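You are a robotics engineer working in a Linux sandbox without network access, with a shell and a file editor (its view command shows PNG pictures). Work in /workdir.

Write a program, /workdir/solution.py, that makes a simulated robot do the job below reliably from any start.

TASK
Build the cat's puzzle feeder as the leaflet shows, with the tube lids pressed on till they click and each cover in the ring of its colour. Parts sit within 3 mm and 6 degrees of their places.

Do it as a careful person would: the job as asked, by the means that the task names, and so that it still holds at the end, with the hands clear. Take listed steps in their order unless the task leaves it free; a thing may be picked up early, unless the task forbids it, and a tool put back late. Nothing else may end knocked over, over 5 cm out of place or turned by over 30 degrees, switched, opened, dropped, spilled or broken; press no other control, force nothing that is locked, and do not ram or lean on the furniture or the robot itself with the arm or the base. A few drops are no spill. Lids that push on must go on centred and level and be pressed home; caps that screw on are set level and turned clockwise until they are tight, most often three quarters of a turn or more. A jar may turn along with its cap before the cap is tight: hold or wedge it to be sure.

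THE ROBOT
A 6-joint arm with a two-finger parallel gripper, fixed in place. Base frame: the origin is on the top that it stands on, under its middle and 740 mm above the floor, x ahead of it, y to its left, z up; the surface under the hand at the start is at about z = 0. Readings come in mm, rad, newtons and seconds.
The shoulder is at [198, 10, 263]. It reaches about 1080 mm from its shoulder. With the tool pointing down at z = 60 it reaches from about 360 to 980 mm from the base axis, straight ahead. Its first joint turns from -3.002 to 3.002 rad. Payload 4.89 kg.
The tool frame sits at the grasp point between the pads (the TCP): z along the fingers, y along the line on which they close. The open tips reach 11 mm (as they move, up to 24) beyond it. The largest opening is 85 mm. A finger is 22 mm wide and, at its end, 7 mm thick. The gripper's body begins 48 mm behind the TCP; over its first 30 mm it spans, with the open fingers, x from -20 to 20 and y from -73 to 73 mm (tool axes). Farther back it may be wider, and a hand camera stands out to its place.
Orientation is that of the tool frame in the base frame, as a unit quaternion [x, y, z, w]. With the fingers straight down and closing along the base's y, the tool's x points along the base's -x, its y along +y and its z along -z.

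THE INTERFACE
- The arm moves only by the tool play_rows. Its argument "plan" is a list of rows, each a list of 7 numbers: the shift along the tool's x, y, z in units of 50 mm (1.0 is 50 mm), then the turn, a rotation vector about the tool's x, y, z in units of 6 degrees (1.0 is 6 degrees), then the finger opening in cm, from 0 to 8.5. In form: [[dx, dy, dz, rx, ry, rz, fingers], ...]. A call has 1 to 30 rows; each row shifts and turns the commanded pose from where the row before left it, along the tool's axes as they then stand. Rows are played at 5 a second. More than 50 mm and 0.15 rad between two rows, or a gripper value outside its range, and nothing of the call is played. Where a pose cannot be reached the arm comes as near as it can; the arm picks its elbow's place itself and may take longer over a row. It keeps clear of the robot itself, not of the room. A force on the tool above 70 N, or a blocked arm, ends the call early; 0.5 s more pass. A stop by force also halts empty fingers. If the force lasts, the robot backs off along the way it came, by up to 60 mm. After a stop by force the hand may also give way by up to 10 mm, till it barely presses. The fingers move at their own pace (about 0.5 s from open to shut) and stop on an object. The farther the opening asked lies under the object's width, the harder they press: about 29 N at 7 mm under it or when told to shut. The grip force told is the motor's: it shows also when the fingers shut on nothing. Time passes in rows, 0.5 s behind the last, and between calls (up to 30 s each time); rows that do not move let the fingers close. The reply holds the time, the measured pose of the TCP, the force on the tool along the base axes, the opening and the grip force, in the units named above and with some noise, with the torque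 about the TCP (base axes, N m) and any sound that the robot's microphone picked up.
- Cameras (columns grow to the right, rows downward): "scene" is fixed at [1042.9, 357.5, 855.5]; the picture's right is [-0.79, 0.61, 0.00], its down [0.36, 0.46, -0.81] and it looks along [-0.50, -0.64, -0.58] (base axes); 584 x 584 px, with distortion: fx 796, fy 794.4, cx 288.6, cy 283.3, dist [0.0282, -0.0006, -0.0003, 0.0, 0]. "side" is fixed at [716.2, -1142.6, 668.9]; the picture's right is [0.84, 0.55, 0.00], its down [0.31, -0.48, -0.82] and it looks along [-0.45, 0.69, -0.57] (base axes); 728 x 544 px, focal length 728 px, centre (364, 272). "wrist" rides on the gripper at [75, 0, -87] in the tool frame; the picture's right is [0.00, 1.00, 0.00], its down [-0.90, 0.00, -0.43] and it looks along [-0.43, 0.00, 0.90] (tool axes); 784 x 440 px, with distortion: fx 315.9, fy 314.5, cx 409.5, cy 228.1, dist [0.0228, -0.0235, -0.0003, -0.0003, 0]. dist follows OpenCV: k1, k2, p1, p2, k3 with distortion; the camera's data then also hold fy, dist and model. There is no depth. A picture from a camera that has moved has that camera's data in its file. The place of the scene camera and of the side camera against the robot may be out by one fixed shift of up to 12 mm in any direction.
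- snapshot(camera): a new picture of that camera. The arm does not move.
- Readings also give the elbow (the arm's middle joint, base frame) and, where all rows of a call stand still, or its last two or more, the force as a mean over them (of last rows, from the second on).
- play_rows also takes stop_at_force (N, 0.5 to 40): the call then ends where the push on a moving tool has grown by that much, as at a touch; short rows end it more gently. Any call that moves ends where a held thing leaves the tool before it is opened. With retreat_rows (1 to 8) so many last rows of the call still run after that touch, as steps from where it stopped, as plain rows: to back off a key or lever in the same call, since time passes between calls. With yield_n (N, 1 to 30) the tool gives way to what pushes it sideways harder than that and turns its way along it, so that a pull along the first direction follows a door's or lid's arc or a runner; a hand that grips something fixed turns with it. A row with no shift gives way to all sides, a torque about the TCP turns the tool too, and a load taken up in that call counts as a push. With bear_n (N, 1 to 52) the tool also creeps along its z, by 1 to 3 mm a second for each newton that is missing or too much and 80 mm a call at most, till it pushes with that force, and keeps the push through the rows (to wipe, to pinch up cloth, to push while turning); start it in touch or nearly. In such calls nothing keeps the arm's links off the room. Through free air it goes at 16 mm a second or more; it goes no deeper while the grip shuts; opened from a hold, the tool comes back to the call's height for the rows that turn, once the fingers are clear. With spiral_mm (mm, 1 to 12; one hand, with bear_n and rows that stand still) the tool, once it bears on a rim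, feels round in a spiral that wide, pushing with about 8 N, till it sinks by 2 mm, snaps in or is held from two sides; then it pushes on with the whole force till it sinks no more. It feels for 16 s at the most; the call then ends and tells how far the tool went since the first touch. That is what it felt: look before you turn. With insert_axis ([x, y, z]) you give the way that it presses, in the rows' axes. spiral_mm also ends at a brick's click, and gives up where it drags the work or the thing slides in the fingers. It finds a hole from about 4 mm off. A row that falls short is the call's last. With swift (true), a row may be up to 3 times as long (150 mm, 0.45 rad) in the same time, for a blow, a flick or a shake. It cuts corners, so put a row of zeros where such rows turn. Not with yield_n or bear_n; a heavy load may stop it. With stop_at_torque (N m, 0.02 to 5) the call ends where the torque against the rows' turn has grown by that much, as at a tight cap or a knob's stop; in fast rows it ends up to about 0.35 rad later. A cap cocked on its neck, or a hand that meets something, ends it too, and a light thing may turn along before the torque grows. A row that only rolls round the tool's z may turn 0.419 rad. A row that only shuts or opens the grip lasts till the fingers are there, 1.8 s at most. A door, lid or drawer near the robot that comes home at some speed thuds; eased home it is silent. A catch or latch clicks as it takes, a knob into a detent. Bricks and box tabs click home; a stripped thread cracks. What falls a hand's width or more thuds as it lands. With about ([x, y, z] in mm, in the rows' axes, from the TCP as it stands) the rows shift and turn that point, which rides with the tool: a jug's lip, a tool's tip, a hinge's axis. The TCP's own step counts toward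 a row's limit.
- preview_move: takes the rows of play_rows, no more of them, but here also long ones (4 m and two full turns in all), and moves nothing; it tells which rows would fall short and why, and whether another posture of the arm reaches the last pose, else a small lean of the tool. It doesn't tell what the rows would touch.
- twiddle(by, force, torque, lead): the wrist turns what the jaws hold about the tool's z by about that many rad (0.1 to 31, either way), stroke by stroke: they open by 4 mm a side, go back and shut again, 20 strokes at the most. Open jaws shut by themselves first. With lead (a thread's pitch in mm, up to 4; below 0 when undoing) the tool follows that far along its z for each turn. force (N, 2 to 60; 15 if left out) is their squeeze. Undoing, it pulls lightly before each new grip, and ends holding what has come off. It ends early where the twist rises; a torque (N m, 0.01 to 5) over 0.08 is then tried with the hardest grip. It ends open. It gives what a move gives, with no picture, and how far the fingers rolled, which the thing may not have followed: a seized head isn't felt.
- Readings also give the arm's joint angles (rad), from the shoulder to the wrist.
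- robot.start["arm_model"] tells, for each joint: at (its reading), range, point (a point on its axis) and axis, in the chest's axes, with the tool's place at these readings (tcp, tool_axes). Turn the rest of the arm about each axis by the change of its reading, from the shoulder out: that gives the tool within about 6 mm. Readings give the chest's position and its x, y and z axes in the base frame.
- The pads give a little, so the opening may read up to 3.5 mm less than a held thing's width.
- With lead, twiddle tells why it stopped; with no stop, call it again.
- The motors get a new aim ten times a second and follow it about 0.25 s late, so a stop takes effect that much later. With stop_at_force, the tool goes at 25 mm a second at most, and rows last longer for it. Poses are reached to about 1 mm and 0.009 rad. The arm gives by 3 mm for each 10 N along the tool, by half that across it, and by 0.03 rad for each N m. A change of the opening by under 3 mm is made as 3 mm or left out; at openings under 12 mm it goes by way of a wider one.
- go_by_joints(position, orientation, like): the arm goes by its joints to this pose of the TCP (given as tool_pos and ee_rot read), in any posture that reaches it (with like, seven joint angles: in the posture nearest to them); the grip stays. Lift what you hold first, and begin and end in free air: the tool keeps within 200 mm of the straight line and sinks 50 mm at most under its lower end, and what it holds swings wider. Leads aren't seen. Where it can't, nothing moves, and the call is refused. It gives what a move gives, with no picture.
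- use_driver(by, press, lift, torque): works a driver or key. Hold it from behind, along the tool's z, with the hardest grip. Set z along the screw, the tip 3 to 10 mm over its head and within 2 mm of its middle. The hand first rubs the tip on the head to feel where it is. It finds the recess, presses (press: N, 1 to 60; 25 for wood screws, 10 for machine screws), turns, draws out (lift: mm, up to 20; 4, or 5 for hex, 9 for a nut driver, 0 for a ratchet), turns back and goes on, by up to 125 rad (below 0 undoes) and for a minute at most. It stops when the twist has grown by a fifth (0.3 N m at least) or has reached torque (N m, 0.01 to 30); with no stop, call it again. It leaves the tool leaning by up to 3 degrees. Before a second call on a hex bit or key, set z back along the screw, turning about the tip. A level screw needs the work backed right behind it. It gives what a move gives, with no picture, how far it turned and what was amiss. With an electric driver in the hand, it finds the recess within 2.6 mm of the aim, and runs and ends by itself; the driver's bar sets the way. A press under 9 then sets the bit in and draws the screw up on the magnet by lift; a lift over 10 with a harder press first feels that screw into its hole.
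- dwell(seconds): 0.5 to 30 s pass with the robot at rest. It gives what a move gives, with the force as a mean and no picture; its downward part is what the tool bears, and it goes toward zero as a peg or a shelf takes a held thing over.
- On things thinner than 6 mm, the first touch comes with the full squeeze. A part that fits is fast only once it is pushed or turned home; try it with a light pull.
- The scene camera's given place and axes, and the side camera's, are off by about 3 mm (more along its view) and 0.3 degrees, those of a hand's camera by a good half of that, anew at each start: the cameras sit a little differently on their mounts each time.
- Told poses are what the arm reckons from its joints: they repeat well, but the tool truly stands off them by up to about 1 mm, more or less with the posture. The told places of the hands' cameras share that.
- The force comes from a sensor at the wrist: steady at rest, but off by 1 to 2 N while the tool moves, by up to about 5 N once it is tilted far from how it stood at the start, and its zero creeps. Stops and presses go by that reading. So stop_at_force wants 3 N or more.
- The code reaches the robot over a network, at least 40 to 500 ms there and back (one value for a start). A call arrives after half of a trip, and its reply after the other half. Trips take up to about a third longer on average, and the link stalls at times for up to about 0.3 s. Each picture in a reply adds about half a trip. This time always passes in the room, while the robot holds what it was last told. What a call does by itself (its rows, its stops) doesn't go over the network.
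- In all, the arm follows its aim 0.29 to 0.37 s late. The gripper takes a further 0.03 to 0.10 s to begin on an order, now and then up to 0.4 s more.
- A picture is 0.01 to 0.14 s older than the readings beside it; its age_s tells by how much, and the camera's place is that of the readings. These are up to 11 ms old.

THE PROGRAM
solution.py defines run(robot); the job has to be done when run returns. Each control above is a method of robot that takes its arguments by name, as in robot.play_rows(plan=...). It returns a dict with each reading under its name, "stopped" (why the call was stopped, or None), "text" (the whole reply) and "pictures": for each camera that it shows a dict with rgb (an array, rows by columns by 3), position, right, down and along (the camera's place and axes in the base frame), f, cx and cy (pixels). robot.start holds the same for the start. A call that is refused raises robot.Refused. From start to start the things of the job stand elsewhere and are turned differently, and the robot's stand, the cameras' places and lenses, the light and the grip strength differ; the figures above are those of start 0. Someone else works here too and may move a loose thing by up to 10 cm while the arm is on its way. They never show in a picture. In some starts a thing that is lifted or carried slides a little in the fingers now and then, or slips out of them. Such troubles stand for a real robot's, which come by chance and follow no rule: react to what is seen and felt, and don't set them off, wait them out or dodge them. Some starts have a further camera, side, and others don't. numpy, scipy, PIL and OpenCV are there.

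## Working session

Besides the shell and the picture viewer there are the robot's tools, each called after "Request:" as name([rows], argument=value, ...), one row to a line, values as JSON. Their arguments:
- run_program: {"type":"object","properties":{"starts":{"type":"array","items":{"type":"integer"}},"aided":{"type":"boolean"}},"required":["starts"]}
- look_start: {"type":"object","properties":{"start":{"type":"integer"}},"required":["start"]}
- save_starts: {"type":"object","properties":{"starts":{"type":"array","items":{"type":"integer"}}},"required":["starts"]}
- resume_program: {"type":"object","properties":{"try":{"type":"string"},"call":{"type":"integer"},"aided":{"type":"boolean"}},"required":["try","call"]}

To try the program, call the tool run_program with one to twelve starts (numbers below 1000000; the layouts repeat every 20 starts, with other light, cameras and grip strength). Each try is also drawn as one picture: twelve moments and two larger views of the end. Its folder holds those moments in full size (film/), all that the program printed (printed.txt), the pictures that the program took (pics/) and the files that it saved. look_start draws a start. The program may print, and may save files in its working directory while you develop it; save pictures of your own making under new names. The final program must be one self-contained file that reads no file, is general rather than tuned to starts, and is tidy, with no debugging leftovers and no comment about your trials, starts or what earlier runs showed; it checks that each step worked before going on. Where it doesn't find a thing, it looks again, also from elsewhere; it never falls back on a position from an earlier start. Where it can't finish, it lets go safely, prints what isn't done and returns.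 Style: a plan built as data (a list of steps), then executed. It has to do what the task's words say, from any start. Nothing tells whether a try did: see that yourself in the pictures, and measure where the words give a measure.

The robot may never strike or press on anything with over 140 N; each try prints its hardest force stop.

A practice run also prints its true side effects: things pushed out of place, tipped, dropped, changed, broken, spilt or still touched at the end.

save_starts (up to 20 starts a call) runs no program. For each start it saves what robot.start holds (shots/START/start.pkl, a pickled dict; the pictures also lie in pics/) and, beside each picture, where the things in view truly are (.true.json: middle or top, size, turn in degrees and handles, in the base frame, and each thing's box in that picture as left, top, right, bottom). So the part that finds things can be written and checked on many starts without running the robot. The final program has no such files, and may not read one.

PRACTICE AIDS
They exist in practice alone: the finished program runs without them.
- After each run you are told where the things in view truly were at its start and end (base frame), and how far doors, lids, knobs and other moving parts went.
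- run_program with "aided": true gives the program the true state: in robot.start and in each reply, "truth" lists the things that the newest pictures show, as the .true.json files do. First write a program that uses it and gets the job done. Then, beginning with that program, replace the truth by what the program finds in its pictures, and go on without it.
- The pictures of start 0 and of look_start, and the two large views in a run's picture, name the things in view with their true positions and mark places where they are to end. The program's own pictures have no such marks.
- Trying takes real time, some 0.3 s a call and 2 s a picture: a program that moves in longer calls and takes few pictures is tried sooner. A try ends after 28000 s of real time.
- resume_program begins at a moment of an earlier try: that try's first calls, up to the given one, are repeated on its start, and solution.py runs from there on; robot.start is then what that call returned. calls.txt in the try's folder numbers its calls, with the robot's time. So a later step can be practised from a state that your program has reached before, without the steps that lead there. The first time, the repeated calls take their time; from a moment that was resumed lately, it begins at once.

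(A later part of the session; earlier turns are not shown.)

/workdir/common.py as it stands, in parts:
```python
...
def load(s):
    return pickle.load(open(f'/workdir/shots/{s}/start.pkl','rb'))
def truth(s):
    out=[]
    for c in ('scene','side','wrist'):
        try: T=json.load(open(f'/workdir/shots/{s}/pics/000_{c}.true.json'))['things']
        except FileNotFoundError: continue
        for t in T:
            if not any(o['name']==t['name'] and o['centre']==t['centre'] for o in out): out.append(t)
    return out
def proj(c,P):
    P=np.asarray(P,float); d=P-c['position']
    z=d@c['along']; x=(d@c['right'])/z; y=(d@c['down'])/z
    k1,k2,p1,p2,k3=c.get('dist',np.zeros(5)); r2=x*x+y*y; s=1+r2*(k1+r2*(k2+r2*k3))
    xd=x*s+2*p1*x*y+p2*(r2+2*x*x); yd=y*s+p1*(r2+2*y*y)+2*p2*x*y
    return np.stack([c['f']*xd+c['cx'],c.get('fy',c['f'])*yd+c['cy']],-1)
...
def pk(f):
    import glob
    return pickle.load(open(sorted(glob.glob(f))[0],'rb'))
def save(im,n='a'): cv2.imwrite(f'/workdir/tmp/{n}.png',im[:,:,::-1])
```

View /workdir/tmp/a.png

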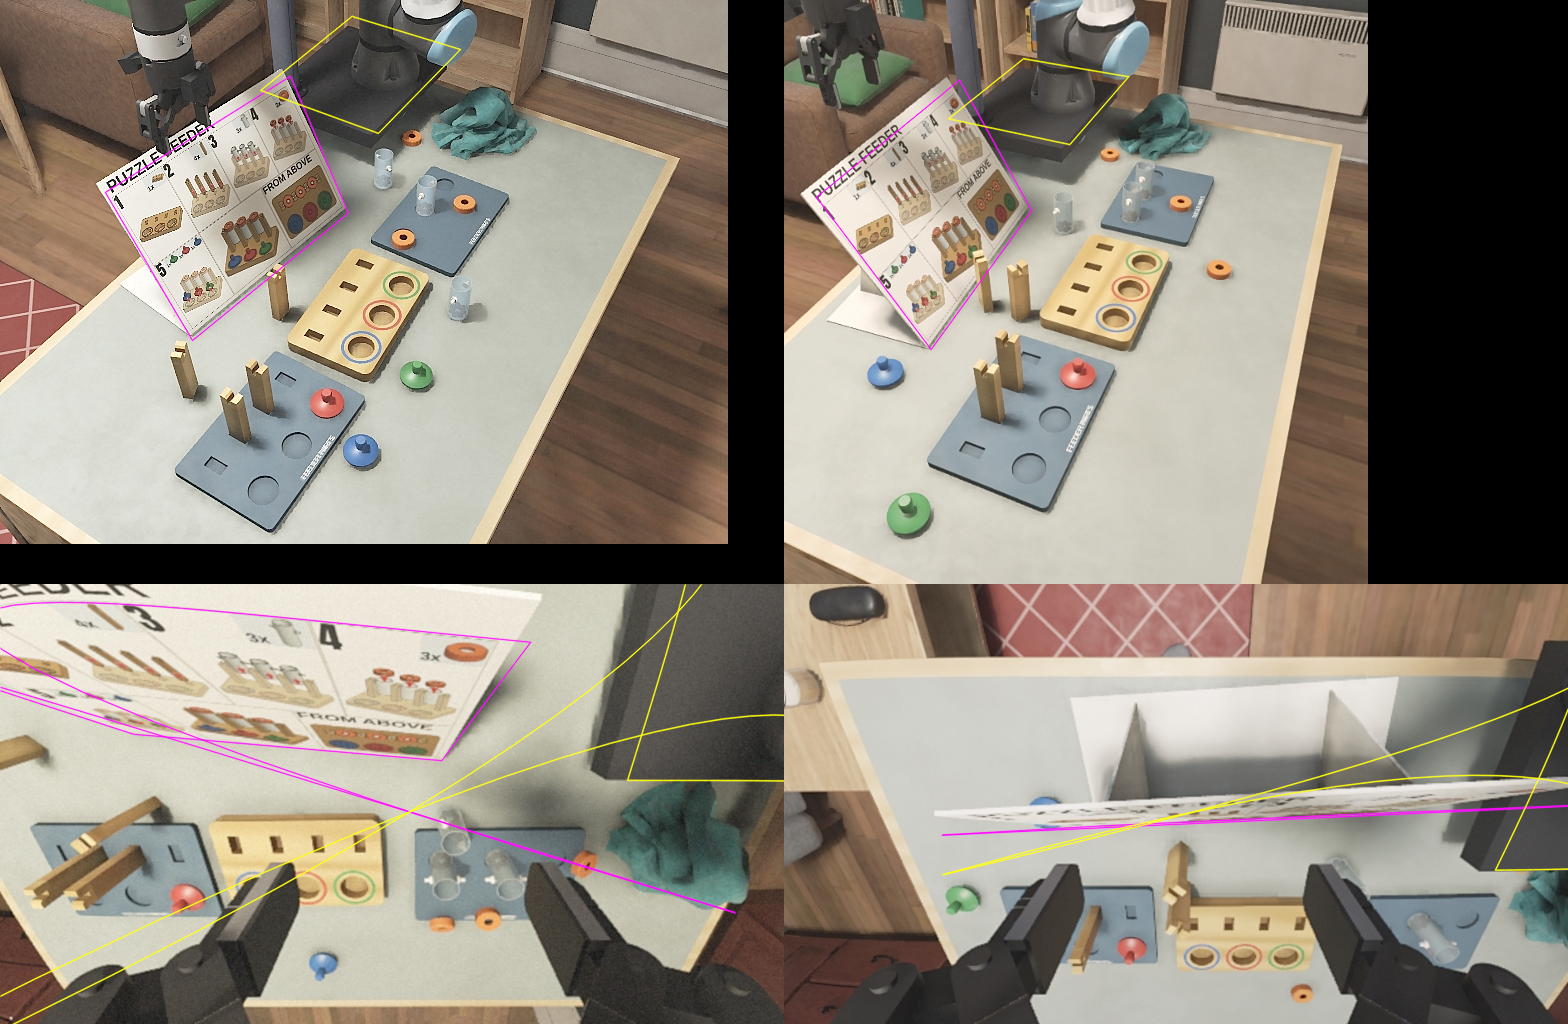

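```bash
cd /workdir; cat >> common.py <<'E'
def ray(c,uv):
    K=np.array([[c['f'],0,c['cx']],[0,c.get('fy',c['f']),c['cy']],[0,0,1]])
    x,y=cv2.undistortPoints(np.array([[uv]],float),K,np.array(c.get('dist',np.zeros(5)),float))[0,0]
    d=x*c['right']+y*c['down']+c['along']; return d/np.linalg.norm(d)
def tri(obs):
    A=np.zeros((3,3));b=np.zeros(3)
    for c,uv in obs:
        d=ray(c,uv);M=np.eye(3)-np.outer(d,d);A+=M;b+=M@c['position']
    return np.linalg.solve(A,b)
def onz(c,uv,z):
    d=ray(c,uv); return c['position']+d*(z-c['position'][2])/d[2]
E
python3 -c "
from common import *
w2=load(2)['pictures']['wrist'];w12=load(12)['pictures']['wrist'];s7=load(7)['pictures']['side'];c12=load(12)['pictures']['scene']
print(tri([(w2,(608,195)),(w12,(695,286))]),tri([(w2,(592,188)),(w12,(678,273))]),onz(w2,(608,195),100),onz(w12,(695,286),100),onz(w2,(592,188),60))
print('leaf top', tri([(w12,(150,229)),(c12,(801-784,190))]), onz(w12,(150,229),265), onz(w2,(541,10),265))
for s,c,uv in ((12,w12,(150,229)),(2,w2,(541,10))):
    t=[t for t in truth(s) if 'leaflet' in t['name']][0]; a=np.radians(t['yaw']); ex=np.array([np.cos(a),np.sin(a),0]); ey=np.array([-np.sin(a),np.cos(a),0]); o=np.array([*t['centre'][:2],0])
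    p=onz(c,uv,265)-o; print(p@ex,p@ey)
print('table',onz(w12,(820-784,663-584),0),onz(w2,(246,1000-584),0),[onz(s7,u,0) for u in ((679,158),)], onz(c12,(1342-784,145),0))
c=load(17)['pictures']['scene']; print(onz(c,(56,179),0))
"; grep -h -o "t-shirt[^}]*" shots/*/pics/*.true.json | sort | uniq | cut -c1-200
```

```text
[ 148.61620058 -212.95670252  101.8261341 ] [ 149.60308432 -213.19298118   71.2649432 ] [ 148.87079468 -211.34692736  100.        ] [ 150.29845819 -211.39537944  100.        ] [ 153.94632748 -207.02820613   60.        ]
leaf top [ -15.90668393 -740.26213153  269.98146584] [ -11.07099797 -741.18660899  265.        ] [   3.78330126 -372.71260201  265.        ]
-208.69535917772654 53.06599425892107
210.14116497659847 56.747649997349114
table [  -98.58109395 -1063.42573268     0.        ] [ 678.82647935 -776.53857753    0.        ] [array([693.18165527, 190.54569916,   0.        ])] [6.93207365e+02 2.30258932e+02 1.13686838e-13]
[  688.7101185  -1142.67153789     0.        ]
t-shirt", "centre": [293.0, -21.0, 34.0], "corners": [[313.0, 86.0, 13.0], [184.0, -11.0, 9.0], [269.0, -123.0, 2.0], [396.0, 54.0, 6.0]], "top_z": 120.0, "own_corners": [[293.0, 48.0, 2.0], [293.0, -
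t-shirt", "centre": [293.0, -21.0, 34.0], "corners": [[313.0, 86.0, 13.0], [184.0, -11.0, 9.0], [269.0, -123.0, 2.0], [396.0, 54.0, 6.0]], "top_z": 120.0, "own_corners": [[293.0, 48.0, 2.0], [293.0, -
t-shirt", "centre": [293.0, -21.0, 34.0], "corners": [[313.0, 86.0, 13.0], [184.0, -11.0, 9.0], [269.0, -123.0, 2.0], [396.0, 54.0, 6.0]], "top_z": 120.0, "own_corners": [[293.0, 48.0, 2.0], [293.0, -
t-shirt", "centre": [293.0, 29.0, 34.0], "corners": [[313.0, 136.0, 13.0], [184.0, 39.0, 9.0], [269.0, -73.0, 2.0], [396.0, 104.0, 6.0]], "top_z": 120.0, "own_corners": [[293.0, 98.0, 2.0], [293.0, 41
t-shirt", "centre": [293.0, 29.0, 34.0], "corners": [[313.0, 136.0, 13.0], [184.0, 39.0, 9.0], [269.0, -73.0, 2.0], [396.0, 104.0, 6.0]], "top_z": 120.0, "own_corners": [[293.0, 98.0, 2.0], [293.0, 41
t-shirt", "centre": [293.0, 29.0, 34.0], "corners": [[313.0, 136.0, 13.0], [184.0, 39.0, 9.0], [269.0, -73.0, 2.0], [396.0, 104.0, 6.0]], "top_z": 120.0, "own_corners": [[293.0, 98.0, 2.0], [293.0, 41
t-shirt", "centre": [293.0, 29.0, 34.0], "corners": [[313.0, 136.0, 13.0], [184.0, 39.0, 9.0], [269.0, -73.0, 2.0], [396.0, 104.0, 6.0]], "top_z": 120.0, "own_corners": [[293.0, 98.0, 2.0], [293.0, 41
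t-shirt", "centre": [293.0, 29.0, 34.0], "corners": [[313.0, 136.0, 13.0], [184.0, 39.0, 9.0], [269.0, -73.0, 2.0], [396.0, 104.0, 6.0]], "top_z": 120.0, "own_corners": [[293.0, 98.0, 2.0], [293.0, 41
t-shirt", "centre": [293.0, 29.0, 34.0], "corners": [[313.0, 136.0, 13.0], [184.0, 39.0, 9.0], [269.0, -73.0, 2.0], [396.0, 104.0, 6.0]], "top_z": 120.0, "own_corners": [[293.0, 98.0, 2.0], [293.0, 41
t-shirt", "centre": [293.0, 29.0, 34.0], "corners": [[313.0, 136.0, 13.0], [184.0, 39.0, 9.0], [269.0, -73.0, 2.0], [396.0, 104.0, 6.0]], "top_z": 120.0, "own_corners": [[293.0, 98.0, 2.0], [293.0, 41
t-shirt", "centre": [293.0, 29.0, 34.0], "corners": [[313.0, 136.0, 13.0], [184.0, 39.0, 9.0], [269.0, -73.0, 2.0], [396.0, 104.0, 6.0]], "top_z": 120.0, "own_corners": [[293.0, 98.0, 2.0], [293.0, 41
t-shirt", "centre": [293.0, 29.0, 34.0], "corners": [[313.0, 136.0, 13.0], [184.0, 39.0, 9.0], [269.0, -73.0, 2.0], [396.0, 104.0, 6.0]], "top_z": 120.0, "own_corners": [[293.0, 98.0, 2.0], [293.0, 41
t-shirt", "centre": [293.0, 79.0, 34.0], "corners": [[313.0, 186.0, 13.0], [184.0, 89.0, 9.0], [269.0, -23.0, 2.0], [396.0, 154.0, 6.0]], "top_z": 120.0, "own_corners": [[293.0, 148.0, 2.0], [293.0, 9
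t-shirt", "centre": [293.0, 79.0, 34.0], "corners": [[313.0, 186.0, 13.0], [184.0, 89.0, 9.0], [269.0, -23.0, 2.0], [396.0, 154.0, 6.0]], "top_z": 120.0, "own_corners": [[293.0, 148.0, 2.0], [293.0, 9
t-shirt", "centre": [293.0, 79.0, 34.0], "corners": [[313.0, 186.0, 13.0], [184.0, 89.0, 9.0], [269.0, -23.0, 2.0], [396.0, 154.0, 6.0]], "top_z": 120.0, "own_corners": [[293.0, 148.0, 2.0], [293.0, 9
t-shirt", "centre": [293.0, 79.0, 34.0], "corners": [[313.0, 186.0, 13.0], [184.0, 89.0, 9.0], [269.0, -23.0, 2.0], [396.0, 154.0, 6.0]], "top_z": 120.0, "own_corners": [[293.0, 148.0, 2.0], [293.0, 9
t-shirt", "centre": [293.0, 79.0, 34.0], "corners": [[313.0, 186.0, 13.0], [184.0, 89.0, 9.0], [269.0, -23.0, 2.0], [396.0, 154.0, 6.0]], "top_z": 120.0, "own_corners": [[293.0, 148.0, 2.0], [293.0, 9
t-shirt", "centre": [293.0, 79.0, 34.0], "corners": [[313.0, 186.0, 13.0], [184.0, 89.0, 9.0], [269.0, -23.0, 2.0], [396.0, 154.0, 6.0]], "top_z": 120.0, "own_corners": [[293.0, 148.0, 2.0], [293.0, 9
```

```bash
cd /workdir
mkdir -p src; cat > src/10_head.py <<'E'
"""Builds the cat's puzzle feeder: forks into the base, tubes onto the forks, lids, covers.

Parts are found by matching edge models to the hand camera's pictures. Grips and ways are
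chosen with a model of the arm and the table. Lengths are in mm, in the robot's base frame.
"""
from dataclasses import dataclass, field

import cv2
import numpy as np
from scipy.spatial.transform import Rotation

X, Y, Z = np.eye(3)


# ---------------------------------------------------------------- poses (4 x 4 matrices)

def pose(position=(0, 0, 0), rotation=np.eye(3)):
    matrix = np.eye(4)
    matrix[:3, :3], matrix[:3, 3] = rotation, position
    return matrix


def shift(x=0.0, y=0.0, z=0.0):
    return pose((x, y, z))


def turn(axis, degrees):
    return pose(rotation=Rotation.from_rotvec(np.radians(degrees) * axis).as_matrix())


def inverse(matrix):
    return np.linalg.inv(matrix)


def transform(matrix, points):
    """Points (..., n, 3) moved by poses (..., 4, 4)."""
    return points @ np.swapaxes(matrix[..., :3, :3], -1, -2) + matrix[..., None, :3, 3]


def twist(step):
    """The pose of a shift and a rotation vector, given as six numbers."""
    return pose(step[:3], Rotation.from_rotvec(step[3:]).as_matrix())


def difference(start, end):
    """Shift and rotation vector from one pose to another, in the axes of the first."""
    step = inverse(start) @ end
    return np.r_[step[:3, 3], Rotation.from_matrix(step[:3, :3]).as_rotvec()]


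def between(start, end, share):
    return start @ twist(share * difference(start, end))


def heading(matrix):
    return np.degrees(np.arctan2(matrix[1, 0], matrix[0, 0]))


def tilt(matrix):
    return np.degrees(np.arccos(np.clip(matrix[2, 2], -1, 1)))


def distance(a, b):
    return np.linalg.norm(a[:3, 3] - b[:3, 3])


def unit(vectors):
    return vectors / np.maximum(np.linalg.norm(vectors, axis=-1, keepdims=True), 1e-9)


def hand(yaw, lean=0.0):
    """Fingers down, the camera looking toward yaw; lean swings the fingers toward the camera."""
    return turn(Z, yaw) @ turn(Y, 180 + lean)


@dataclass
class Solid:
    """A box whose upright edges may be rounded, up to a cylinder."""
    pose: np.ndarray
    half: tuple
    rounding: float = 0.0

    def moved(self, by):
        return Solid(by @ self.pose, self.half, self.rounding)

    def distance(self, points):
        q = np.abs((points - self.pose[:3, 3]) @ self.pose[:3, :3]) - self.half
        x, y, z = q[..., 0] + self.rounding, q[..., 1] + self.rounding, q[..., 2]
        flat = np.hypot(np.maximum(x, 0), np.maximum(y, 0)) + np.minimum(np.maximum(x, y), 0)
        flat -= self.rounding
        return np.hypot(np.maximum(flat, 0), np.maximum(z, 0)) + np.minimum(np.maximum(flat, z), 0)

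    def hull(self):
        """Points whose convex hull is the solid."""
        angles = np.radians(np.arange(11.25, 360, 22.5))
        out = np.c_[np.cos(angles), np.sin(angles)]
        rim = np.sign(out) * (np.array(self.half[:2]) - self.rounding) + self.rounding * out
        ends = [np.c_[rim, np.full(len(rim), side * self.half[2])] for side in (-1, 1)]
        return transform(self.pose, np.vstack(ends))


def box(x, y, z, rounding=0.0):
    """A solid from its ranges along the three axes."""
    limits = np.array([x, y, z], float)
    return Solid(pose(limits.mean(1)), tuple(np.ptp(limits, axis=1) / 2), rounding)


def cylinder(radius, low, high):
    return box((-radius, radius), (-radius, radius), (low, high), radius)

E
cat > src/50_kin.py <<'E'

# ---------------------------------------------------------------- the arm as a model

class Kinematics:
    """The six joints in the posture that the arm works in: elbow up, wrist ahead."""

    def __init__(self, start):
        model = start["arm_model"]
        used = [i for i, (low, high) in enumerate(model["range"]) if high > low]
        chest = np.array(start["chest position"])
        points = np.array(model["point"])[used] + chest
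        axes = np.array(model["axis"])[used]
        tcp = np.array(model["tcp"]) + chest
        side = axes[1]
        self.origin = points[0]
        self.offsets = (points[1:5] - self.origin) @ side
        self.upper = np.linalg.norm(np.cross(points[2] - points[1], side))
        self.fore = np.linalg.norm(np.cross(points[3] - points[2], side))
        self.wrist = abs((tcp - points[4]) @ axes[4])
        self.tool = abs((tcp - points[4]) @ axes[5])
        self.limits = np.array(model["range"])[used] + [0.04, -0.04]
        self.limits[2, 0] = 0.2
        self.limits[4] = 0.35, np.pi - 0.35

    def joints(self, tools):
        """Joint angles for tool poses (n, 4, 4), with nan where there are none."""
        x, z = tools[:, :3, 0], tools[:, :3, 2]
        centre = tools[:, :3, 3] - self.tool * z - self.origin
        with np.errstate(invalid="ignore"):
            q1 = np.arctan2(centre[:, 1], centre[:, 0])
            q1 -= np.arcsin(self.offsets[3] / np.hypot(centre[:, 0], centre[:, 1]))
            ahead = np.c_[np.cos(q1), np.sin(q1), 0 * q1]
            side = np.cross(Z, ahead)
            link = unit(np.cross(z, side))
            wrist = centre - self.wrist * link
            out, up = np.sum(wrist * ahead, 1), wrist[:, 2]
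            q3 = np.arccos((out ** 2 + up ** 2 - self.upper ** 2 - self.fore ** 2)
                           / (2 * self.upper * self.fore))
            q2 = np.arctan2(out, up)
            q2 -= np.arctan2(self.fore * np.sin(q3), self.upper + self.fore * np.cos(q3))
            q4 = q2 + q3 + np.arctan2(link[:, 2], np.sum(link * ahead, 1))
            q5 = np.arccos(np.sum(z * side, 1))
            q6 = np.arctan2(np.sum(x * np.cross(link, z), 1), -np.sum(x * link, 1))
            q = np.c_[q1, q2, q3, q4, q5, q6]
            q[~np.all((q >= self.limits[:, 0]) & (q <= self.limits[:, 1]), 1)] = np.nan
        return q

    def chain(self, q):
        """Tool poses and the links, as (from, to, radius), for joint angles (n, 6)."""
        ahead = np.c_[np.cos(q[:, 0]), np.sin(q[:, 0]), np.zeros(len(q))]
        side = np.cross(Z, ahead)

        def toward(angle):
            return np.sin(angle)[:, None] * ahead + np.cos(angle)[:, None] * Z

        elbow = self.origin + self.upper * toward(q[:, 1])
        wrist = elbow + self.fore * toward(q[:, 1] + q[:, 2])
        link = toward(q[:, 1] + q[:, 2] - q[:, 3] + np.pi / 2)
        z = np.cos(q[:, 4:5]) * side + np.sin(q[:, 4:5]) * np.cross(side, link)
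        x = -np.cos(q[:, 5:6]) * link + np.sin(q[:, 5:6]) * np.cross(link, z)
        upper, fore, _, outer = (offset * side for offset in self.offsets)
        centre = wrist + outer + self.wrist * link
        tools = np.tile(np.eye(4), (len(q), 1, 1))
        tools[:, :3] = np.stack([x, np.cross(z, x), z, centre + self.tool * z], -1)
        links = [(self.origin + 0 * side, self.origin + 1.05 * upper, 62),
                 (self.origin + upper, elbow + upper, 54),
                 (elbow + fore, wrist + fore, 42),
                 (elbow + fore, elbow + 1.05 * upper, 60),
                 (wrist - 20 * side, wrist + outer, 43),
                 (wrist + outer - 15 * link, centre + 10 * link, 43),
                 (centre - 20 * z, centre + (self.tool - 115) * z, 43)]
        return tools, links


def finger_reach(opening):
    """How far the finger tips stand beyond the TCP; they swing forward as they shut."""
    return 11 + 0.92 * (np.sqrt(57.15 ** 2 - (opening / 2 - 4.85) ** 2) - 43)


def hand_balls(opening):
    """The gripper and its camera as balls (x, y, z, radius) in the tool frame."""
    tip, gap, outer = finger_reach(opening), opening / 2, 36 + 0.27 * opening
    balls = [(x, gap + 3.6, tip - z, 3.6) for x in (-7.6, 0, 7.6) for z in (3.6, 10, 17, 24, 31)]
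    balls += [(x, gap + 8, tip - z, 6) for x in (-5, 5) for z in (24, 33)]
    balls += [(x, gap + 12, tip - z, 11) for x in (-5, 5) for z in (44, 55)]
    balls += [(x, y * outer, z, 15) for x in (-6, 6) for y in (0.6, 1) for z in (-60, -80)]
    balls += [(75, y, -97, 20) for y in (8, 26)] + [(48, 10, -110, 20)]
    balls += [(x, -y, z, radius) for x, y, z, radius in balls]
    return np.array(balls + [(0, 0, -70, 22), (0, 0, -100, 38)])


def segment_distance(points, start, end):
    """From points (n, m, 3) to n segments."""
    line, offset = (end - start)[:, None], points - start[:, None]
    share = np.clip(np.sum(offset * line, -1) / np.sum(line * line, -1), 0, 1)
    return np.linalg.norm(offset - share[..., None] * line, axis=-1)


STAND = [box((-300, 150), (-212, 212), (70, 100)), cylinder(76, 100, 265).moved(shift(60))]
ARM_MARGIN = 10.0


class Space:
    """Tells how much room the arm, its hand and a load have among a set of solids."""

    def __init__(self, kinematics, solids, opening, load=()):
        self.kinematics, self.solids = kinematics, list(solids) + STAND
        self.balls = np.vstack([hand_balls(opening), *load])

    def room(self, q):
        """The least clearance for each set of joint angles; a large negative where it is nan."""
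        valid = ~np.isnan(q[:, 0])
        room = np.full(len(q), -1000.0)
        if not valid.any():
            return room
        tools, links = self.kinematics.chain(q[valid])
        points, radii = transform(tools, self.balls[:, :3]), self.balls[:, 3]
        gaps = [segment_distance(points, a, b) - radii - radius for a, b, radius in links[:3]]
        for a, b, radius in links[1:]:
            count = int(np.linalg.norm(a[0] - b[0]) / 35) + 2
            points = np.concatenate([points, np.linspace(a, b, count, axis=1)], 1)
            radii = np.r_[radii, np.full(count, radius + ARM_MARGIN)]
        gaps += [solid.distance(points) - radii for solid in self.solids]
        gaps.append(points[..., 2] - radii + TABLE_ALLOWANCE)
        room[valid] = np.min([gap.min(1) for gap in gaps], 0)
        return room

    def room_at(self, tools):
        return self.room(self.kinematics.joints(np.asarray(tools)))

    def room_along(self, start, end):
        """The least clearance on the straight line between two tool poses."""
        count = int(distance(start, end) / 8) + 3
        return self.room_at([between(start, end, s) for s in np.linspace(0, 1, count)]).min()

    def sweep(self, a, b):
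        """Joint angles from a to b, so close that no part of the arm skips an obstacle."""
        span = np.abs(b - a) @ [900, 900, 550, 350, 350, 120]
        return np.linspace(a, b, int(span / 14) + 2)

    def way(self, start, goal):
        """Joint angles that lead from one tool pose to another with room to spare, or None."""
        ends = self.kinematics.joints(np.array([start, goal]))
        if np.isnan(ends).any():
            return None
        room = self.room(ends)

        def clear(corners, wanted):
            q = np.vstack([self.sweep(a, b) for a, b in zip(corners, corners[1:])])
            tcp = self.kinematics.chain(q)[0][:, :3, 3]
            needed = np.full(len(q), wanted)
            for end, end_room in zip((start, goal), room):
                away = np.linalg.norm(tcp - end[:3, 3], axis=1)
                needed = np.minimum(needed, end_room - 1.5 + 0.1 * away)
            return np.all(self.room(q[::6]) >= needed[::6]) and np.all(self.room(q) >= needed)

        for wanted in (25.0, 10.0):
            for stops in self.detours(start, goal):
                corners = self.kinematics.joints(np.array([start, *stops, goal]))
                if not np.isnan(corners).any() and clear(corners, wanted):
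                    return corners
        return None

    def detours(self, start, goal):
        """Lists of poses to pass through, the shortest first."""
        def raised(tool, height):
            return shift(z=max(height - tool[2, 3], 0)) @ tool

        def backed(tool):
            return tool @ shift(z=-90)

        yield []
        for height in (130, 200, 270, 340):
            yield [raised(start, height), raised(goal, height)]
        middle = (start[:3, 3] + goal[:3, 3]) / 2
        hubs = [pose((x, y, z)) @ hand(yaw) for z in (280, 380) for x in (430, 560)
                for y in (np.clip(middle[1], -650, -300), -480) for yaw in (-50, -140, 40)]
        for hub in hubs:
            for first in (raised(start, 270), backed(start), raised(start, 150), start):
                for last in (raised(goal, 270), backed(goal), raised(goal, 150), goal):
                    yield [first, hub, last]

E
cat > build.sh <<'E'
#!/bin/bash
cd /workdir; cat src/*.py > ${1:-solution.py}
E
chmod +x build.sh
echo "TABLE_ALLOWANCE = 2.0" >> src/50_kin.py
./build.sh sol.py; python3 -c "
from sol import *
from common import *
for s in (0,3,19):
    d=load(s); k=Kinematics(d); T=pose(d['tool_pos'],Rotation.from_quat(d['ee_rot']).as_matrix())
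    print(k.__dict__ if s==0 else '', k.joints(T[None]).round(3),d['joint angles']); print(np.abs(k.chain(k.joints(T[None]))[0]-T).max())
p=pk('runs/005_start0/04*')['last'];T=pose(p['tool_pos'],Rotation.from_quat(p['ee_rot']).as_matrix());print(k.joints(T[None]).round(3),p['joint angles'],np.abs(k.chain(k.joints(T[None]))[0]-T).max())
print([finger_reach(w) for w in (85,60,44,16,0)])
print([t for t in truth(20) if 'board' in t['name']])
"
```

```text
{'origin': array([ 60.2,   0. , 262.9]), 'offsets': array([138.04057,   6.99822,   7.0442 , 134.06285]), 'upper': np.float64(425.07850398208615), 'fore': np.float64(392.0033863914706), 'wrist': np.float64(100.04178999999999), 'tool': np.float64(242.06011999999996), 'limits': array([[-2.92706   ,  2.92706   ],
       [-1.61806   ,  1.91477   ],
       [ 0.2       ,  2.82234   ],
       [-1.11192   ,  4.72475   ],
       [ 0.35      ,  2.79159265],
       [-3.01433   ,  3.01433   ]])} [[-1.501 -0.02   1.945  1.925  1.571 -1.501]] [-1.499, -0.019, 0.0, 1.944, 1.925, 1.571, -1.501]
5.684341886080802e-14
 [[-0.481  0.211  1.681  1.892  1.571 -0.481]] [-0.482, 0.211, 0.0, 1.681, 1.892, 1.571, -0.482]
1.1368683772161603e-13
 [[-1.944  0.742  0.988  1.73   1.571 -1.944]] [-1.944, 0.742, 0.0, 0.988, 1.73, 1.571, -1.944]
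2.2737367544323206e-13
[[-1.223  1.265  0.236  1.051  1.459 -2.911]] [-1.223, 1.264, 0.0, 0.241, 1.054, 1.457, -2.911] 1.1368683772161603e-13
[np.float64(10.995720698781362), np.float64(18.653123599270575), np.float64(21.59476846721556), np.float64(23.938073107496052), np.float64(23.828325417023976)]
[{'name': 'feeder fork board', 'centre': [345.0, -785.0, 6.0], 'size': [260.0, 180.0, 12.0], 'yaw': 90.0, 'tilt': 0, 'foot_top_z': [0.0, 12.0], 'box': [63, 338, 251, 506]}]
```

```bash
cd /workdir; cat > src/20_shapes.py <<'E'

# ---------------------------------------------------------------- what the things look like

def straight(start, end, *faces, step=3.0):
    """Samples of an edge as rows of point, direction and the normals of its two faces."""
    start, end = np.array(start, float), np.array(end, float)
    count = max(int(np.linalg.norm(end - start) / step), 2)
    points = start + np.outer((np.arange(count) + 1) / (count + 1), end - start)
    return np.array([[point, unit(end - start), faces[0], faces[-1]] for point in points])


def circle(radius, z, face, wall=0, centre=(0, 0), step=3.0):
    """A level circle; wall is 1 or -1 where an outer or inner wall meets it. No face: glass."""
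    angles = np.linspace(0, 2 * np.pi, max(int(2 * np.pi * radius / step), 12), endpoint=False)
    out = np.c_[np.cos(angles), np.sin(angles), 0 * angles]
    faces = np.tile(face * Z, (len(out), 1))
    return np.stack([radius * out + [*centre, z], np.cross(Z, out), faces,
                     wall * out if wall else faces], 1)


def rectangle(x, y, z, face, wall=0, corner=0.0, step=3.0):
    """The four sides of a level rectangle, without its rounded corners."""
    sides = [straight((x[0] + corner, y[i], z), (x[1] - corner, y[i], z), face * Z,
                      wall * sign * Y if wall else face * Z, step=step)
             for i, sign in enumerate((-1, 1))]
    sides += [straight((x[i], y[0] + corner, z), (x[i], y[1] - corner, z), face * Z,
                       wall * sign * X if wall else face * Z, step=step)
              for i, sign in enumerate((-1, 1))]
    return np.vstack(sides)


@dataclass(eq=False)
class Shape:
    """A kind of thing. Its frame has the origin under its middle and z upward."""
    name: str
    solids: list                    # what the hand must keep clear of
    edges: np.ndarray               # see straight()
    barrels: list = field(default_factory=list)     # (from, to, radius): outlines of round parts
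    colour: str = ""
    spots: list = field(default_factory=list)       # points that show the colour
    round: bool = False             # a turn about z changes nothing
    rests: list = field(default_factory=list)       # ways of lying, other than upright
    grips: list = field(default_factory=list)       # (width, heights of the pinch, pad depth)

    def outline(self, eyes):
        """Edge points, their directions and which are seen, for eyes (n, 3) in its frame."""
        points, along, first, second = np.moveaxis(self.edges, 1, 0)
        sight = unit(eyes[:, None] - points)
        seen = np.maximum(np.sum(sight * first, -1), np.sum(sight * second, -1)) > 0.1
        parts = [(np.broadcast_to(points, sight.shape), np.broadcast_to(along, sight.shape),
                  seen | ~first.any(-1))]
        for start, end, radius in self.barrels:
            line = straight(start, end, Z)
            axis = line[0, 1]
            across = eyes - start - np.outer((eyes - start) @ axis, axis)
            near = np.minimum(radius / np.linalg.norm(across, axis=1, keepdims=True), 1)
            for side in (-1, 1):
                out = near * unit(across) + side * np.sqrt(1 - near ** 2) * np.cross(axis, unit(across))
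                rim = line[:, 0] + radius * out[:, None]
                parts.append((rim, np.broadcast_to(axis, rim.shape),
                              np.repeat(near < 0.6, len(line), 1)))
        return [np.concatenate(column, 1) for column in zip(*parts)]

    def hull(self):
        return np.vstack([solid.hull() for solid in self.solids])


BASE_TOP, SLOT_FLOOR, BOARD_TOP, POCKET_FLOOR = 24.0, 6.0, 12.0, 6.0
SLOTS = [(x, 40.0) for x in (-93.0, -31.0, 31.0, 93.0)]
WELLS = [(x, -42.0) for x in (-78.0, 0.0, 78.0)]
FORK_HEIGHT, TUBE_HEIGHT, PIN_HEIGHT, LID_HEIGHT = 115.0, 78.0, 56.0, 13.0
TUBE_FOOT, LID_FOOT, COVER_FOOT = 54.0, 122.0, 17.0       # heights in the finished feeder


def base_shape():
    edges = [rectangle((-125, 125), (-80, 80), BASE_TOP, 1, corner=16, step=8)]
    edges += [rectangle((x - 8.5, x + 8.5), (y - 15.5, y + 15.5), BASE_TOP, 1) for x, y in SLOTS]
    edges += [circle(radius, BASE_TOP, 1, centre=well, step=5)
              for well in WELLS for radius in (22.5, 29, 34)]
    spots = [(x, y, BASE_TOP) for x in (-112, -62, 0, 62, 112) for y in (4, 68)]
    return Shape("base", [box((-125, 125), (-80, 80), (0, BASE_TOP), 12)], np.vstack(edges),
                 colour="wood", spots=spots)


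def fork_shape():
    top = FORK_HEIGHT
    edges = [rectangle((-8, 8), (-15, 15), 0, -1, wall=1)]
    for sy in (-1, 1):
        edges += [straight((-8, 15 * sy, top), (8, 15 * sy, top), Z, sy * Y, step=2),
                  straight((-8, 6.5 * sy, top), (8, 6.5 * sy, top), Z, step=4)]
        for sx in (-1, 1):
            edges += [straight((8 * sx, 15 * sy, 6), (8 * sx, 15 * sy, top), sx * X, sy * Y, step=6),
                      straight((8 * sx, 6.5 * sy, top), (8 * sx, 15 * sy, top), Z, sx * X, step=2),
                      straight((8 * sx, 3.5 * sy, top - 14), (8 * sx, 3.5 * sy, top - 3), sx * X)]
    return Shape("fork", [box((-8, 8), (-15, 15), (0, top))], np.vstack(edges), colour="wood",
                 spots=[(0, y, z) for y in (-9, 9) for z in (20, 50, 80, 108)],
                 rests=[turn(Y, 90), turn(X, 90)],
                 grips=[(16, (100, 80), 12), (30, (100, 80), 12)])


def tube_shape():
    edges = [circle(19, TUBE_HEIGHT, 0, step=2), circle(17.2, TUBE_HEIGHT, 0, step=2),
             circle(19, 0, 0, step=8)]
    pins = [((21.5 * side, 0, PIN_HEIGHT), (29.5 * side, 0, PIN_HEIGHT), 3) for side in (-1, 1)]
    return Shape("tube", [cylinder(19, 0, TUBE_HEIGHT),
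                          box((-29.5, 29.5), (-3, 3), (PIN_HEIGHT - 3, PIN_HEIGHT + 3))],
                 np.vstack(edges), barrels=[((0, 0, 0), (0, 0, TUBE_HEIGHT), 19)] + pins,
                 rests=[turn(X, 90)], grips=[(38, (66, 30), 10)])


def lid_shape():
    edges = [circle(22, LID_HEIGHT - 0.5, 1, wall=1), circle(8, LID_HEIGHT, 1, step=2),
             circle(22, 0, -1, wall=1), circle(19.5, 0, -1)]
    return Shape("lid", [cylinder(22, 0, LID_HEIGHT)], np.vstack(edges),
                 barrels=[((0, 0, 0), (0, 0, LID_HEIGHT), 22)], colour="orange",
                 spots=list(circle(15, LID_HEIGHT - 1, 1, step=12)[:, 0]), round=True,
                 rests=[turn(X, 180), turn(X, 90)], grips=[(44, (7.5, 9, 10.5), 6)])


def cover_shape(colour):
    edges = [circle(27, 7, -1, wall=1), circle(27, 10, 1), circle(8.8, 39, 1, wall=1, step=2),
             circle(22, 0, -1)]
    return Shape(colour + " cover", [cylinder(27, 0, 13), cylinder(16, 13, 18), cylinder(9, 18, 40)],
                 np.vstack(edges), barrels=[((0, 0, 24), (0, 0, 38), 8.5)], colour=colour,
                 spots=list(circle(18, 14, 1, step=12)[:, 0]) + [(0, 0, 35)], round=True,
                 rests=[turn(X, 122)], grips=[(17.7, (30, 32), 8)])


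def board_shape():
    return Shape("board", [box((-130, 130), (-90, 90), (0, BOARD_TOP), 8)],
                 rectangle((-130, 130), (-90, 90), BOARD_TOP, 1, corner=12, step=8), colour="slate",
                 spots=[(x, y, BOARD_TOP) for x in (-115, -45, 45, 115) for y in (-72, 0, 76)])


def leaflet_shape():
    panel = shift(y=-96) @ turn(X, 60.5)
    edges = rectangle((-210, 210), (0, 304), 0, 1, step=10)
    edges[:, 0] = transform(panel, edges[:, 0])
    edges[:, 1:] = edges[:, 1:] @ panel[:3, :3].T
    spots = transform(panel, np.array([(x, y, 0) for x in (-200, -100, 0, 100, 200)
                                       for y in (12, 140, 292)]))
    return Shape("leaflet", [box((-210, 210), (0, 304), (-6, 1)).moved(panel),
                             box((-150, 150), (-60, 96), (0, 60)), box((-110, 110), (0, 96), (0, 170))],
                 edges, colour="white", spots=list(spots))


BASE, FORK, TUBE, LID = base_shape(), fork_shape(), tube_shape(), lid_shape()
BOARD, LEAFLET = board_shape(), leaflet_shape()
COVERS = {colour: cover_shape(colour) for colour in ("green", "red", "blue")}


@dataclass(eq=False)
class Thing:
    shape: Shape
    pose: np.ndarray
    score: float = 0.0
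    placed: bool = False

    def solids(self):
        return [solid.moved(self.pose) for solid in self.shape.solids]

E
cat > devworld.py <<'E'
def things_from(truth):
    out=[]
    for t in truth:
        n=t['name']
        if 'size' not in t:
            out.append(Thing(Shape('cloth',[cylinder(100,0,50),cylinder(60,0,110)],np.zeros((0,4,3))),shift(*t['centre'][:2]))); continue
        sh={'puzzle feeder base':BASE,'bamboo fork':FORK,'treat tube':TUBE,'tube lid':LID,'puzzle feeder leaflet':LEAFLET}.get(n) or (BOARD if 'board' in n else COVERS[n.split()[0]])
        P=shift(*t['centre'])@turn(Z,t['yaw'])
        if t['tilt']>60: P=P@turn(X,90)
        P=P@shift(z=-t['size'][2]/2)
        if t['tilt']==0: P[2,3]=t['foot_top_z'][0]
        out.append(Thing(sh,P))
    return out
E
cat > feas.py <<'E'
from sol import *
import common
exec(open('devworld.py').read())
def alltruth(s):
    A=common.truth(s)
    if s!=14:
        for t in common.truth(s+20):
            if not any(u['name']==t['name'] and np.linalg.norm(np.subtract(u['centre'],t['centre']))<3 for u in A): A.append(t)
    if not any('leaflet' in t['name'] for t in A):
        b=[t for t in A if t['name']=='bamboo fork' and t['centre'][2]>60]
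        A.append(dict(name='puzzle feeder leaflet',centre=[42,max(u['centre'][1] for u in b)+255,133],size=[420,193,265],yaw=90,tilt=0,foot_top_z=[0,265]))
    return A
if __name__=='__main__':
  for s in range(20):
    k=Kinematics(common.load(s)); things=things_from(alltruth(s)); line=[]
    for t in things:
        if not t.shape.grips: continue
        others=[x for o in things for x in o.solids()]
        best=None
        for lean in (0,15,30,45,60):
            for gi,(w,hs,pd) in enumerate(t.shape.grips):
                yaws=range(0,360,15) if t.shape.round else ([90,270] if (t.shape is FORK and gi==0) else [0,180])
                G=[t.pose@shift(z=hs[0]+(3 if t.shape is LID else 0))@hand(y,sg*lean)@shift(z=pd-finger_reach(w)) for y in yaws for sg in (1,-1)]
                sp=Space(k,others,w+14); r=np.minimum(sp.room_at(G),sp.room_at([g@shift(z=-30) for g in G]))
                if best is None or r.max()>best[1]: best=(lean,r.max())
            if best[1]>3: break
        if best[0]>0 or best[1]<3: line.append('%s(%d,%d) lean %d room %.0f'%(t.shape.name,t.pose[0,3],t.pose[1,3],*best))
    print(s,'; '.join(line))
E
./build.sh sol.py; time python3 feas.py
```

```text
0 fork(214,-865) lean 30 room -2; fork(305,-815) lean 30 room -2; fork(305,-755) lean 30 room -2; fork(476,-652) lean 60 room -2; tube(308,-292) lean 60 room -2; tube(308,-204) lean 60 room -2; tube(308,-116) lean 60 room -2; blue cover(203,-622) lean 15 room -2; red cover(389,-700) lean 30 room -2; green cover(118,-774) lean 30 room -2; lid(527,-248) lean 60 room -2; lid(433,-183) lean 45 room -2; lid(410,-66) lean 60 room -2
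1 fork(209,-854) lean 0 room -2; fork(305,-865) lean 30 room -2; fork(305,-805) lean 30 room -2; fork(580,-830) lean 60 room -2; tube(543,-235) lean 60 room -2; tube(307,-265) lean 60 room -2; tube(205,-228) lean 0 room -2; blue cover(389,-835) lean 15 room -2; red cover(389,-750) lean 30 room -2; green cover(596,-696) lean 60 room -2; lid(383,-331) lean 45 room -2; lid(440,-253) lean 60 room -2; lid(182,-141) lean 30 room -2
2 fork(134,-952) lean 15 room -2; fork(305,-915) lean 15 room -2; fork(305,-855) lean 30 room -2; fork(224,-812) lean 30 room -2; tube(317,-381) lean 60 room -2; tube(316,-293) lean 60 room -2; tube(246,-371) lean 30 room -2; blue cover(557,-596) lean 60 room -2; red cover(389,-800) lean 30 room -2; green cover(608,-783) lean 60 room -2; lid(452,-374) lean 45 room -2; lid(435,-296) lean 45 room -2; lid(323,-156) lean 45 room -2
3 fork(245,-825) lean 0 room -2; fork(305,-815) lean 0 room -2; fork(305,-755) lean 0 room -2; fork(489,-556) lean 0 room -2; tube(307,-303) lean 0 room -2; tube(307,-215) lean 15 room -2; tube(353,-36) lean 0 room -2; blue cover(133,-831) lean 15 room -2; red cover(389,-700) lean 30 room -2; green cover(524,-755) lean 0 room -2; lid(474,-441) lean 0 room -2; lid(555,-278) lean 0 room -2; lid(483,22) lean 15 room -2
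4 fork(145,-826) lean 15 room -2; fork(319,-862) lean 30 room -2; fork(319,-802) lean 30 room -2; fork(227,-728) lean 45 room -2; tube(307,-353) lean 60 room -2; tube(307,-265) lean 60 room -2; tube(192,-332) lean 30 room -2; blue cover(222,-853) lean 15 room -2; red cover(403,-746) lean 30 room -2; green cover(177,-990) lean 30 room -2; lid(414,-224) lean 30 room -2; lid(540,-268) lean 60 room -2; lid(296,-195) lean 15 room -2
5 fork(548,-511) lean 60 room -2; fork(305,-765) lean 30 room -2; fork(305,-705) lean 30 room -2; fork(195,-405) lean 30 room -2; tube(307,-253) lean 60 room -2; tube(307,-165) lean 60 room -2; tube(307,-77) lean 60 room -2; blue cover(489,-709) lean 45 room -2; red cover(389,-650) lean 30 room -2; green cover(206,-671) lean 45 room -2; lid(538,-154) lean 60 room -2; lid(527,-296) lean 60 room -2; lid(250,-50) lean 45 room -2
6 fork(198,-885) lean 60 room -2; fork(326,-863) lean 60 room -2; fork(333,-804) lean 60 room -2; fork(482,-653) lean 60 room -2; tube(537,-225) lean 60 room -2; tube(307,-265) lean 45 room -2; tube(234,-264) lean 45 room -2; blue cover(211,-609) lean 60 room -2; red cover(423,-759) lean 60 room -2; green cover(268,-735) lean 60 room -2; lid(526,-353) lean 60 room -2; lid(380,-340) lean 60 room -2; lid(373,-127) lean 60 room -2
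7 fork(182,-838) lean 30 room -2; fork(305,-865) lean 30 room -2; fork(305,-805) lean 30 room -2; fork(213,-630) lean 30 room -2; tube(479,-465) lean 60 room -2; tube(307,-265) lean 60 room -2; tube(190,-229) lean 0 room -2; blue cover(476,-791) lean 45 room -2; red cover(389,-750) lean 30 room -2; green cover(482,-626) lean 60 room -2; lid(315,-369) lean 45 room -2; lid(371,-218) lean 30 room -2; lid(171,-69) lean 45 room -2
8 fork(118,-883) lean 15 room -2; fork(305,-815) lean 30 room -2; fork(305,-755) lean 60 room -2; fork(193,-719) lean 60 room -2; tube(342,-281) lean 45 room -2; tube(335,-193) lean 30 room -2; tube(327,-105) lean 0 room -2; blue cover(282,-992) lean 30 room -2; red cover(389,-700) lean 60 room -2; green cover(389,-870) lean 60 room -2; lid(484,-320) lean 15 room -2; lid(495,-426) lean 30 room -2; lid(470,7) lean 45 room -2
9 fork(518,-856) lean 15 room -2; fork(305,-765) lean 45 room -2; fork(305,-705) lean 60 room -2; fork(492,-595) lean 60 room -2; tube(545,-297) lean 0 room -2; tube(312,-145) lean 15 room -2; tube(236,-165) lean 45 room -2; blue cover(331,-937) lean 30 room -2; red cover(389,-650) lean 45 room -2; green cover(176,-654) lean 60 room -2; lid(332,-257) lean 45 room -2; lid(409,-212) lean 45 room -2; lid(377,-11) lean 60 room -2
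10 fork(175,-691) lean 60 room -2; fork(319,-865) lean 60 room -2; fork(321,-805) lean 30 room -2; fork(484,-660) lean 60 room -2; tube(307,-353) lean 45 room -2; tube(307,-265) lean 45 room -2; tube(136,-271) lean 60 room -2; blue cover(195,-822) lean 45 room -2; red cover(408,-754) lean 45 room -2; green cover(140,-975) lean 45 room -2; lid(494,-312) lean 60 room -2; lid(369,-371) lean 60 room -2; lid(361,-143) lean 60 room -2
11 fork(582,-899) lean 45 room -2; fork(305,-815) lean 30 room -2; fork(305,-755) lean 60 room -2; fork(499,-606) lean 60 room -2; tube(307,-303) lean 45 room -2; tube(307,-215) lean 15 room -2; tube(467,-23) lean 30 room -2; blue cover(389,-785) lean 45 room -2; red cover(389,-700) lean 45 room -2; green cover(493,-927) lean 30 room -2; lid(389,-295) lean 60 room -2; lid(509,-255) lean 0 room -2; lid(169,-151) lean 45 room -2
12 fork(179,-610) lean 45 room -2; fork(305,-815) lean 30 room -2; fork(305,-755) lean 60 room -2; fork(246,-607) lean 60 room -2; tube(328,-272) lean 45 room -2; tube(326,-184) lean 45 room -2; tube(213,-349) lean 45 room -2; blue cover(112,-805) lean 45 room -2; red cover(389,-700) lean 60 room -2; green cover(277,-984) lean 30 room -2; lid(411,-195) lean 45 room -2; lid(530,-360) lean 60 room -2; lid(199,-44) lean 45 room -2
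13 fork(214,-543) lean 0 room -2; fork(305,-815) lean 0 room -2; fork(305,-755) lean 0 room -2; fork(483,-884) lean 15 room -2; tube(478,-385) lean 0 room -2; tube(307,-215) lean 0 room -2; tube(307,-127) lean 0 room -2; blue cover(231,-917) lean 15 room -2; red cover(389,-700) lean 30 room -2; green cover(543,-560) lean 30 room -2; lid(489,-267) lean 0 room -2; lid(441,-179) lean 0 room -2; lid(172,-180) lean 15 room -2
14 fork(153,-936) lean 15 room -2; fork(305,-865) lean 30 room -2; fork(305,-805) lean 30 room -2; fork(89,-849) lean 15 room -2; tube(560,-398) lean 60 room -2; tube(312,-258) lean 60 room -2; tube(281,-176) lean 60 room -2; blue cover(492,-675) lean 60 room -2; red cover(389,-750) lean 30 room -2; green cover(148,-1008) lean 30 room -20; lid(473,-298) lean 45 room -2; lid(433,-224) lean 45 room -2; lid(154,-280) lean 15 room -2
15 fork(475,-897) lean 45 room -2; fork(305,-765) lean 30 room -2; fork(305,-705) lean 30 room -2; fork(193,-582) lean 30 room -2; tube(485,-225) lean 60 room -2; tube(307,-165) lean 60 room -2; tube(439,-9) lean 60 room -2; blue cover(176,-791) lean 60 room -2; red cover(389,-650) lean 30 room -2; green cover(530,-701) lean 60 room -2; lid(330,-277) lean 45 room -2; lid(417,-145) lean 60 room -2; lid(346,-24) lean 30 room -2
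16 fork(155,-847) lean 60 room -2; fork(313,-860) lean 60 room -2; fork(311,-800) lean 45 room -2; fork(492,-741) lean 60 room -2; tube(307,-338) lean 45 room -2; tube(310,-250) lean 45 room -2; tube(239,-201) lean 45 room -2; blue cover(195,-675) lean 60 room -2; red cover(393,-742) lean 60 room -2; green cover(160,-930) lean 45 room -2; lid(395,-232) lean 60 room -2; lid(516,-357) lean 60 room -2; lid(395,-110) lean 60 room -2
17 fork(171,-875) lean 15 room -2; fork(305,-865) lean 30 room -2; fork(305,-805) lean 30 room -2; fork(139,-931) lean 15 room -2; tube(325,-320) lean 60 room -2; tube(324,-232) lean 45 room -2; tube(221,-277) lean 45 room -44; blue cover(503,-767) lean 45 room -2; red cover(389,-750) lean 30 room -2; green cover(535,-913) lean 45 room -2; lid(485,-416) lean 60 room -2; lid(400,-294) lean 60 room -2; lid(432,-82) lean 60 room -2
18 fork(175,-842) lean 45 room -2; fork(305,-865) lean 60 room -2; fork(305,-805) lean 30 room -2; fork(473,-967) lean 60 room -3; tube(334,-323) lean 45 room -2; tube(337,-235) lean 60 room -2; tube(263,-210) lean 45 room -2; blue cover(212,-645) lean 60 room -2; red cover(389,-750) lean 60 room -2; green cover(203,-994) lean 30 room -2; lid(471,-297) lean 45 room -2; lid(389,-339) lean 60 room -2; lid(458,-167) lean 60 room -2
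19 fork(209,-637) lean 60 room -2; fork(305,-865) lean 45 room -2; fork(305,-805) lean 30 room -2; fork(221,-721) lean 60 room -2; tube(500,-299) lean 60 room -2; tube(307,-265) lean 45 room -2; tube(372,-103) lean 60 room -2; blue cover(517,-680) lean 60 room -2; red cover(389,-750) lean 60 room -2; green cover(126,-980) lean 30 room -2; lid(425,-389) lean 45 room -2; lid(572,-414) lean 60 room -2; lid(246,-340) lean 30 room -2
real	0m10.761s
user	0m10.689s
sys	0m0.131s
```

```bash
cd /workdir; sed -i 's/cylinder(76, 100, 265)/cylinder(76, 100, 200)/' src/50_kin.py; ./build.sh sol.py; time python3 feas.py
```

```text
0 green cover(118,-774) lean 30 room 3
1 fork(580,-830) lean 30 room 7; lid(182,-141) lean 30 room 5
2 fork(134,-952) lean 15 room 7; fork(305,-915) lean 15 room 7; green cover(608,-783) lean 15 room 4
3 blue cover(133,-831) lean 15 room 4
4 green cover(177,-990) lean 30 room 3
5 lid(250,-50) lean 45 room -2
6 
7 lid(171,-69) lean 45 room 4
8 blue cover(282,-992) lean 30 room 3; green cover(389,-870) lean 15 room 4
9 fork(518,-856) lean 15 room 7; tube(236,-165) lean 15 room 7; blue cover(331,-937) lean 15 room 4
10 green cover(140,-975) lean 15 room 4
11 fork(582,-899) lean 45 room 7; green cover(493,-927) lean 30 room 3; lid(169,-151) lean 30 room 5
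12 blue cover(112,-805) lean 30 room 3; green cover(277,-984) lean 30 room 3; lid(199,-44) lean 30 room 5
13 fork(483,-884) lean 15 room 7; blue cover(231,-917) lean 15 room 4; lid(172,-180) lean 15 room 7
14 fork(153,-936) lean 15 room 3; green cover(148,-1008) lean 30 room -20
15 fork(475,-897) lean 30 room 7; blue cover(176,-791) lean 15 room 4
16 green cover(160,-930) lean 15 room 4; lid(395,-110) lean 15 room 5
17 fork(139,-931) lean 15 room 7; tube(221,-277) lean 45 room -44; green cover(535,-913) lean 30 room 3
18 fork(473,-967) lean 60 room -3; green cover(203,-994) lean 30 room 3
19 green cover(126,-980) lean 30 room 3
real	0m3.129s
user	0m3.244s
sys	0m0.065s
```

```bash
cd /workdir; cat > fm.py <<'E'
from sol import *
from common import *
def finger_hulls(w):
    tip,gap=finger_reach(w),w/2
    sw=0.52*(w-0)/2
    H=[[(x,y,z) for x in (-11.5,11.5) for y in (gap-0.3,gap+7.5) for z in (tip+0.3,tip-38)],
       [(x,y,z) for x in (-8,8) for y,z in ((gap+6,tip-3),(gap+12,tip-20),(gap+14,tip-38),(gap+6,tip-38))],
       [(x,y,z) for x in (-14,14) for y,z in ((gap+1,tip-38),(gap+14,tip-38),(gap+32,tip-46),(gap+32,tip-60),(gap+1,tip-56))],
       [(x,y,z) for x in (-20,20) for y,z in ((gap+1,tip-41),(gap+14,tip-41),(22,-90),(5,-90))],
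       [(x,y,z) for x in (-12,12) for y,z in ((gap+18,tip-40),(gap+32,tip-46),(50+.3*w,-80),(36+.3*w,-90))],
       [(x,y,z) for x in (-30,30) for y in (0,40) for z in (-68,-90)]]
    return [np.array(h)*[1,s,1] for h in H for s in (1,-1)]
out=[]
for f in ('005_start0/00*','007_start0/18*','006_start0/01*','007_start0/21*'):
    d=pk('runs/'+f); c=d['pic']; T=pose(d['last']['tool_pos'],Rotation.from_quat(d['last']['ee_rot']).as_matrix()); w=d['last']['grip_width']
    im=cv2.resize((255*(c['rgb']/255.)**.45).astype(np.uint8),None,fx=2,fy=2)
    c=dict(c,dist=np.zeros(5))
    for h in finger_hulls(w)[::2]+finger_hulls(w)[1:2]:
        uv=proj(c,transform(T,h))*2+.5; cv2.polylines(im,[cv2.convexHull(uv.astype(np.int32))],True,(255,0,255),1)
    out.append(im[460:,620:1500])
save(np.vstack([np.hstack(out[:2]),np.hstack(out[2:])]))
E
python3 fm.py
```

```text
(no output)
```

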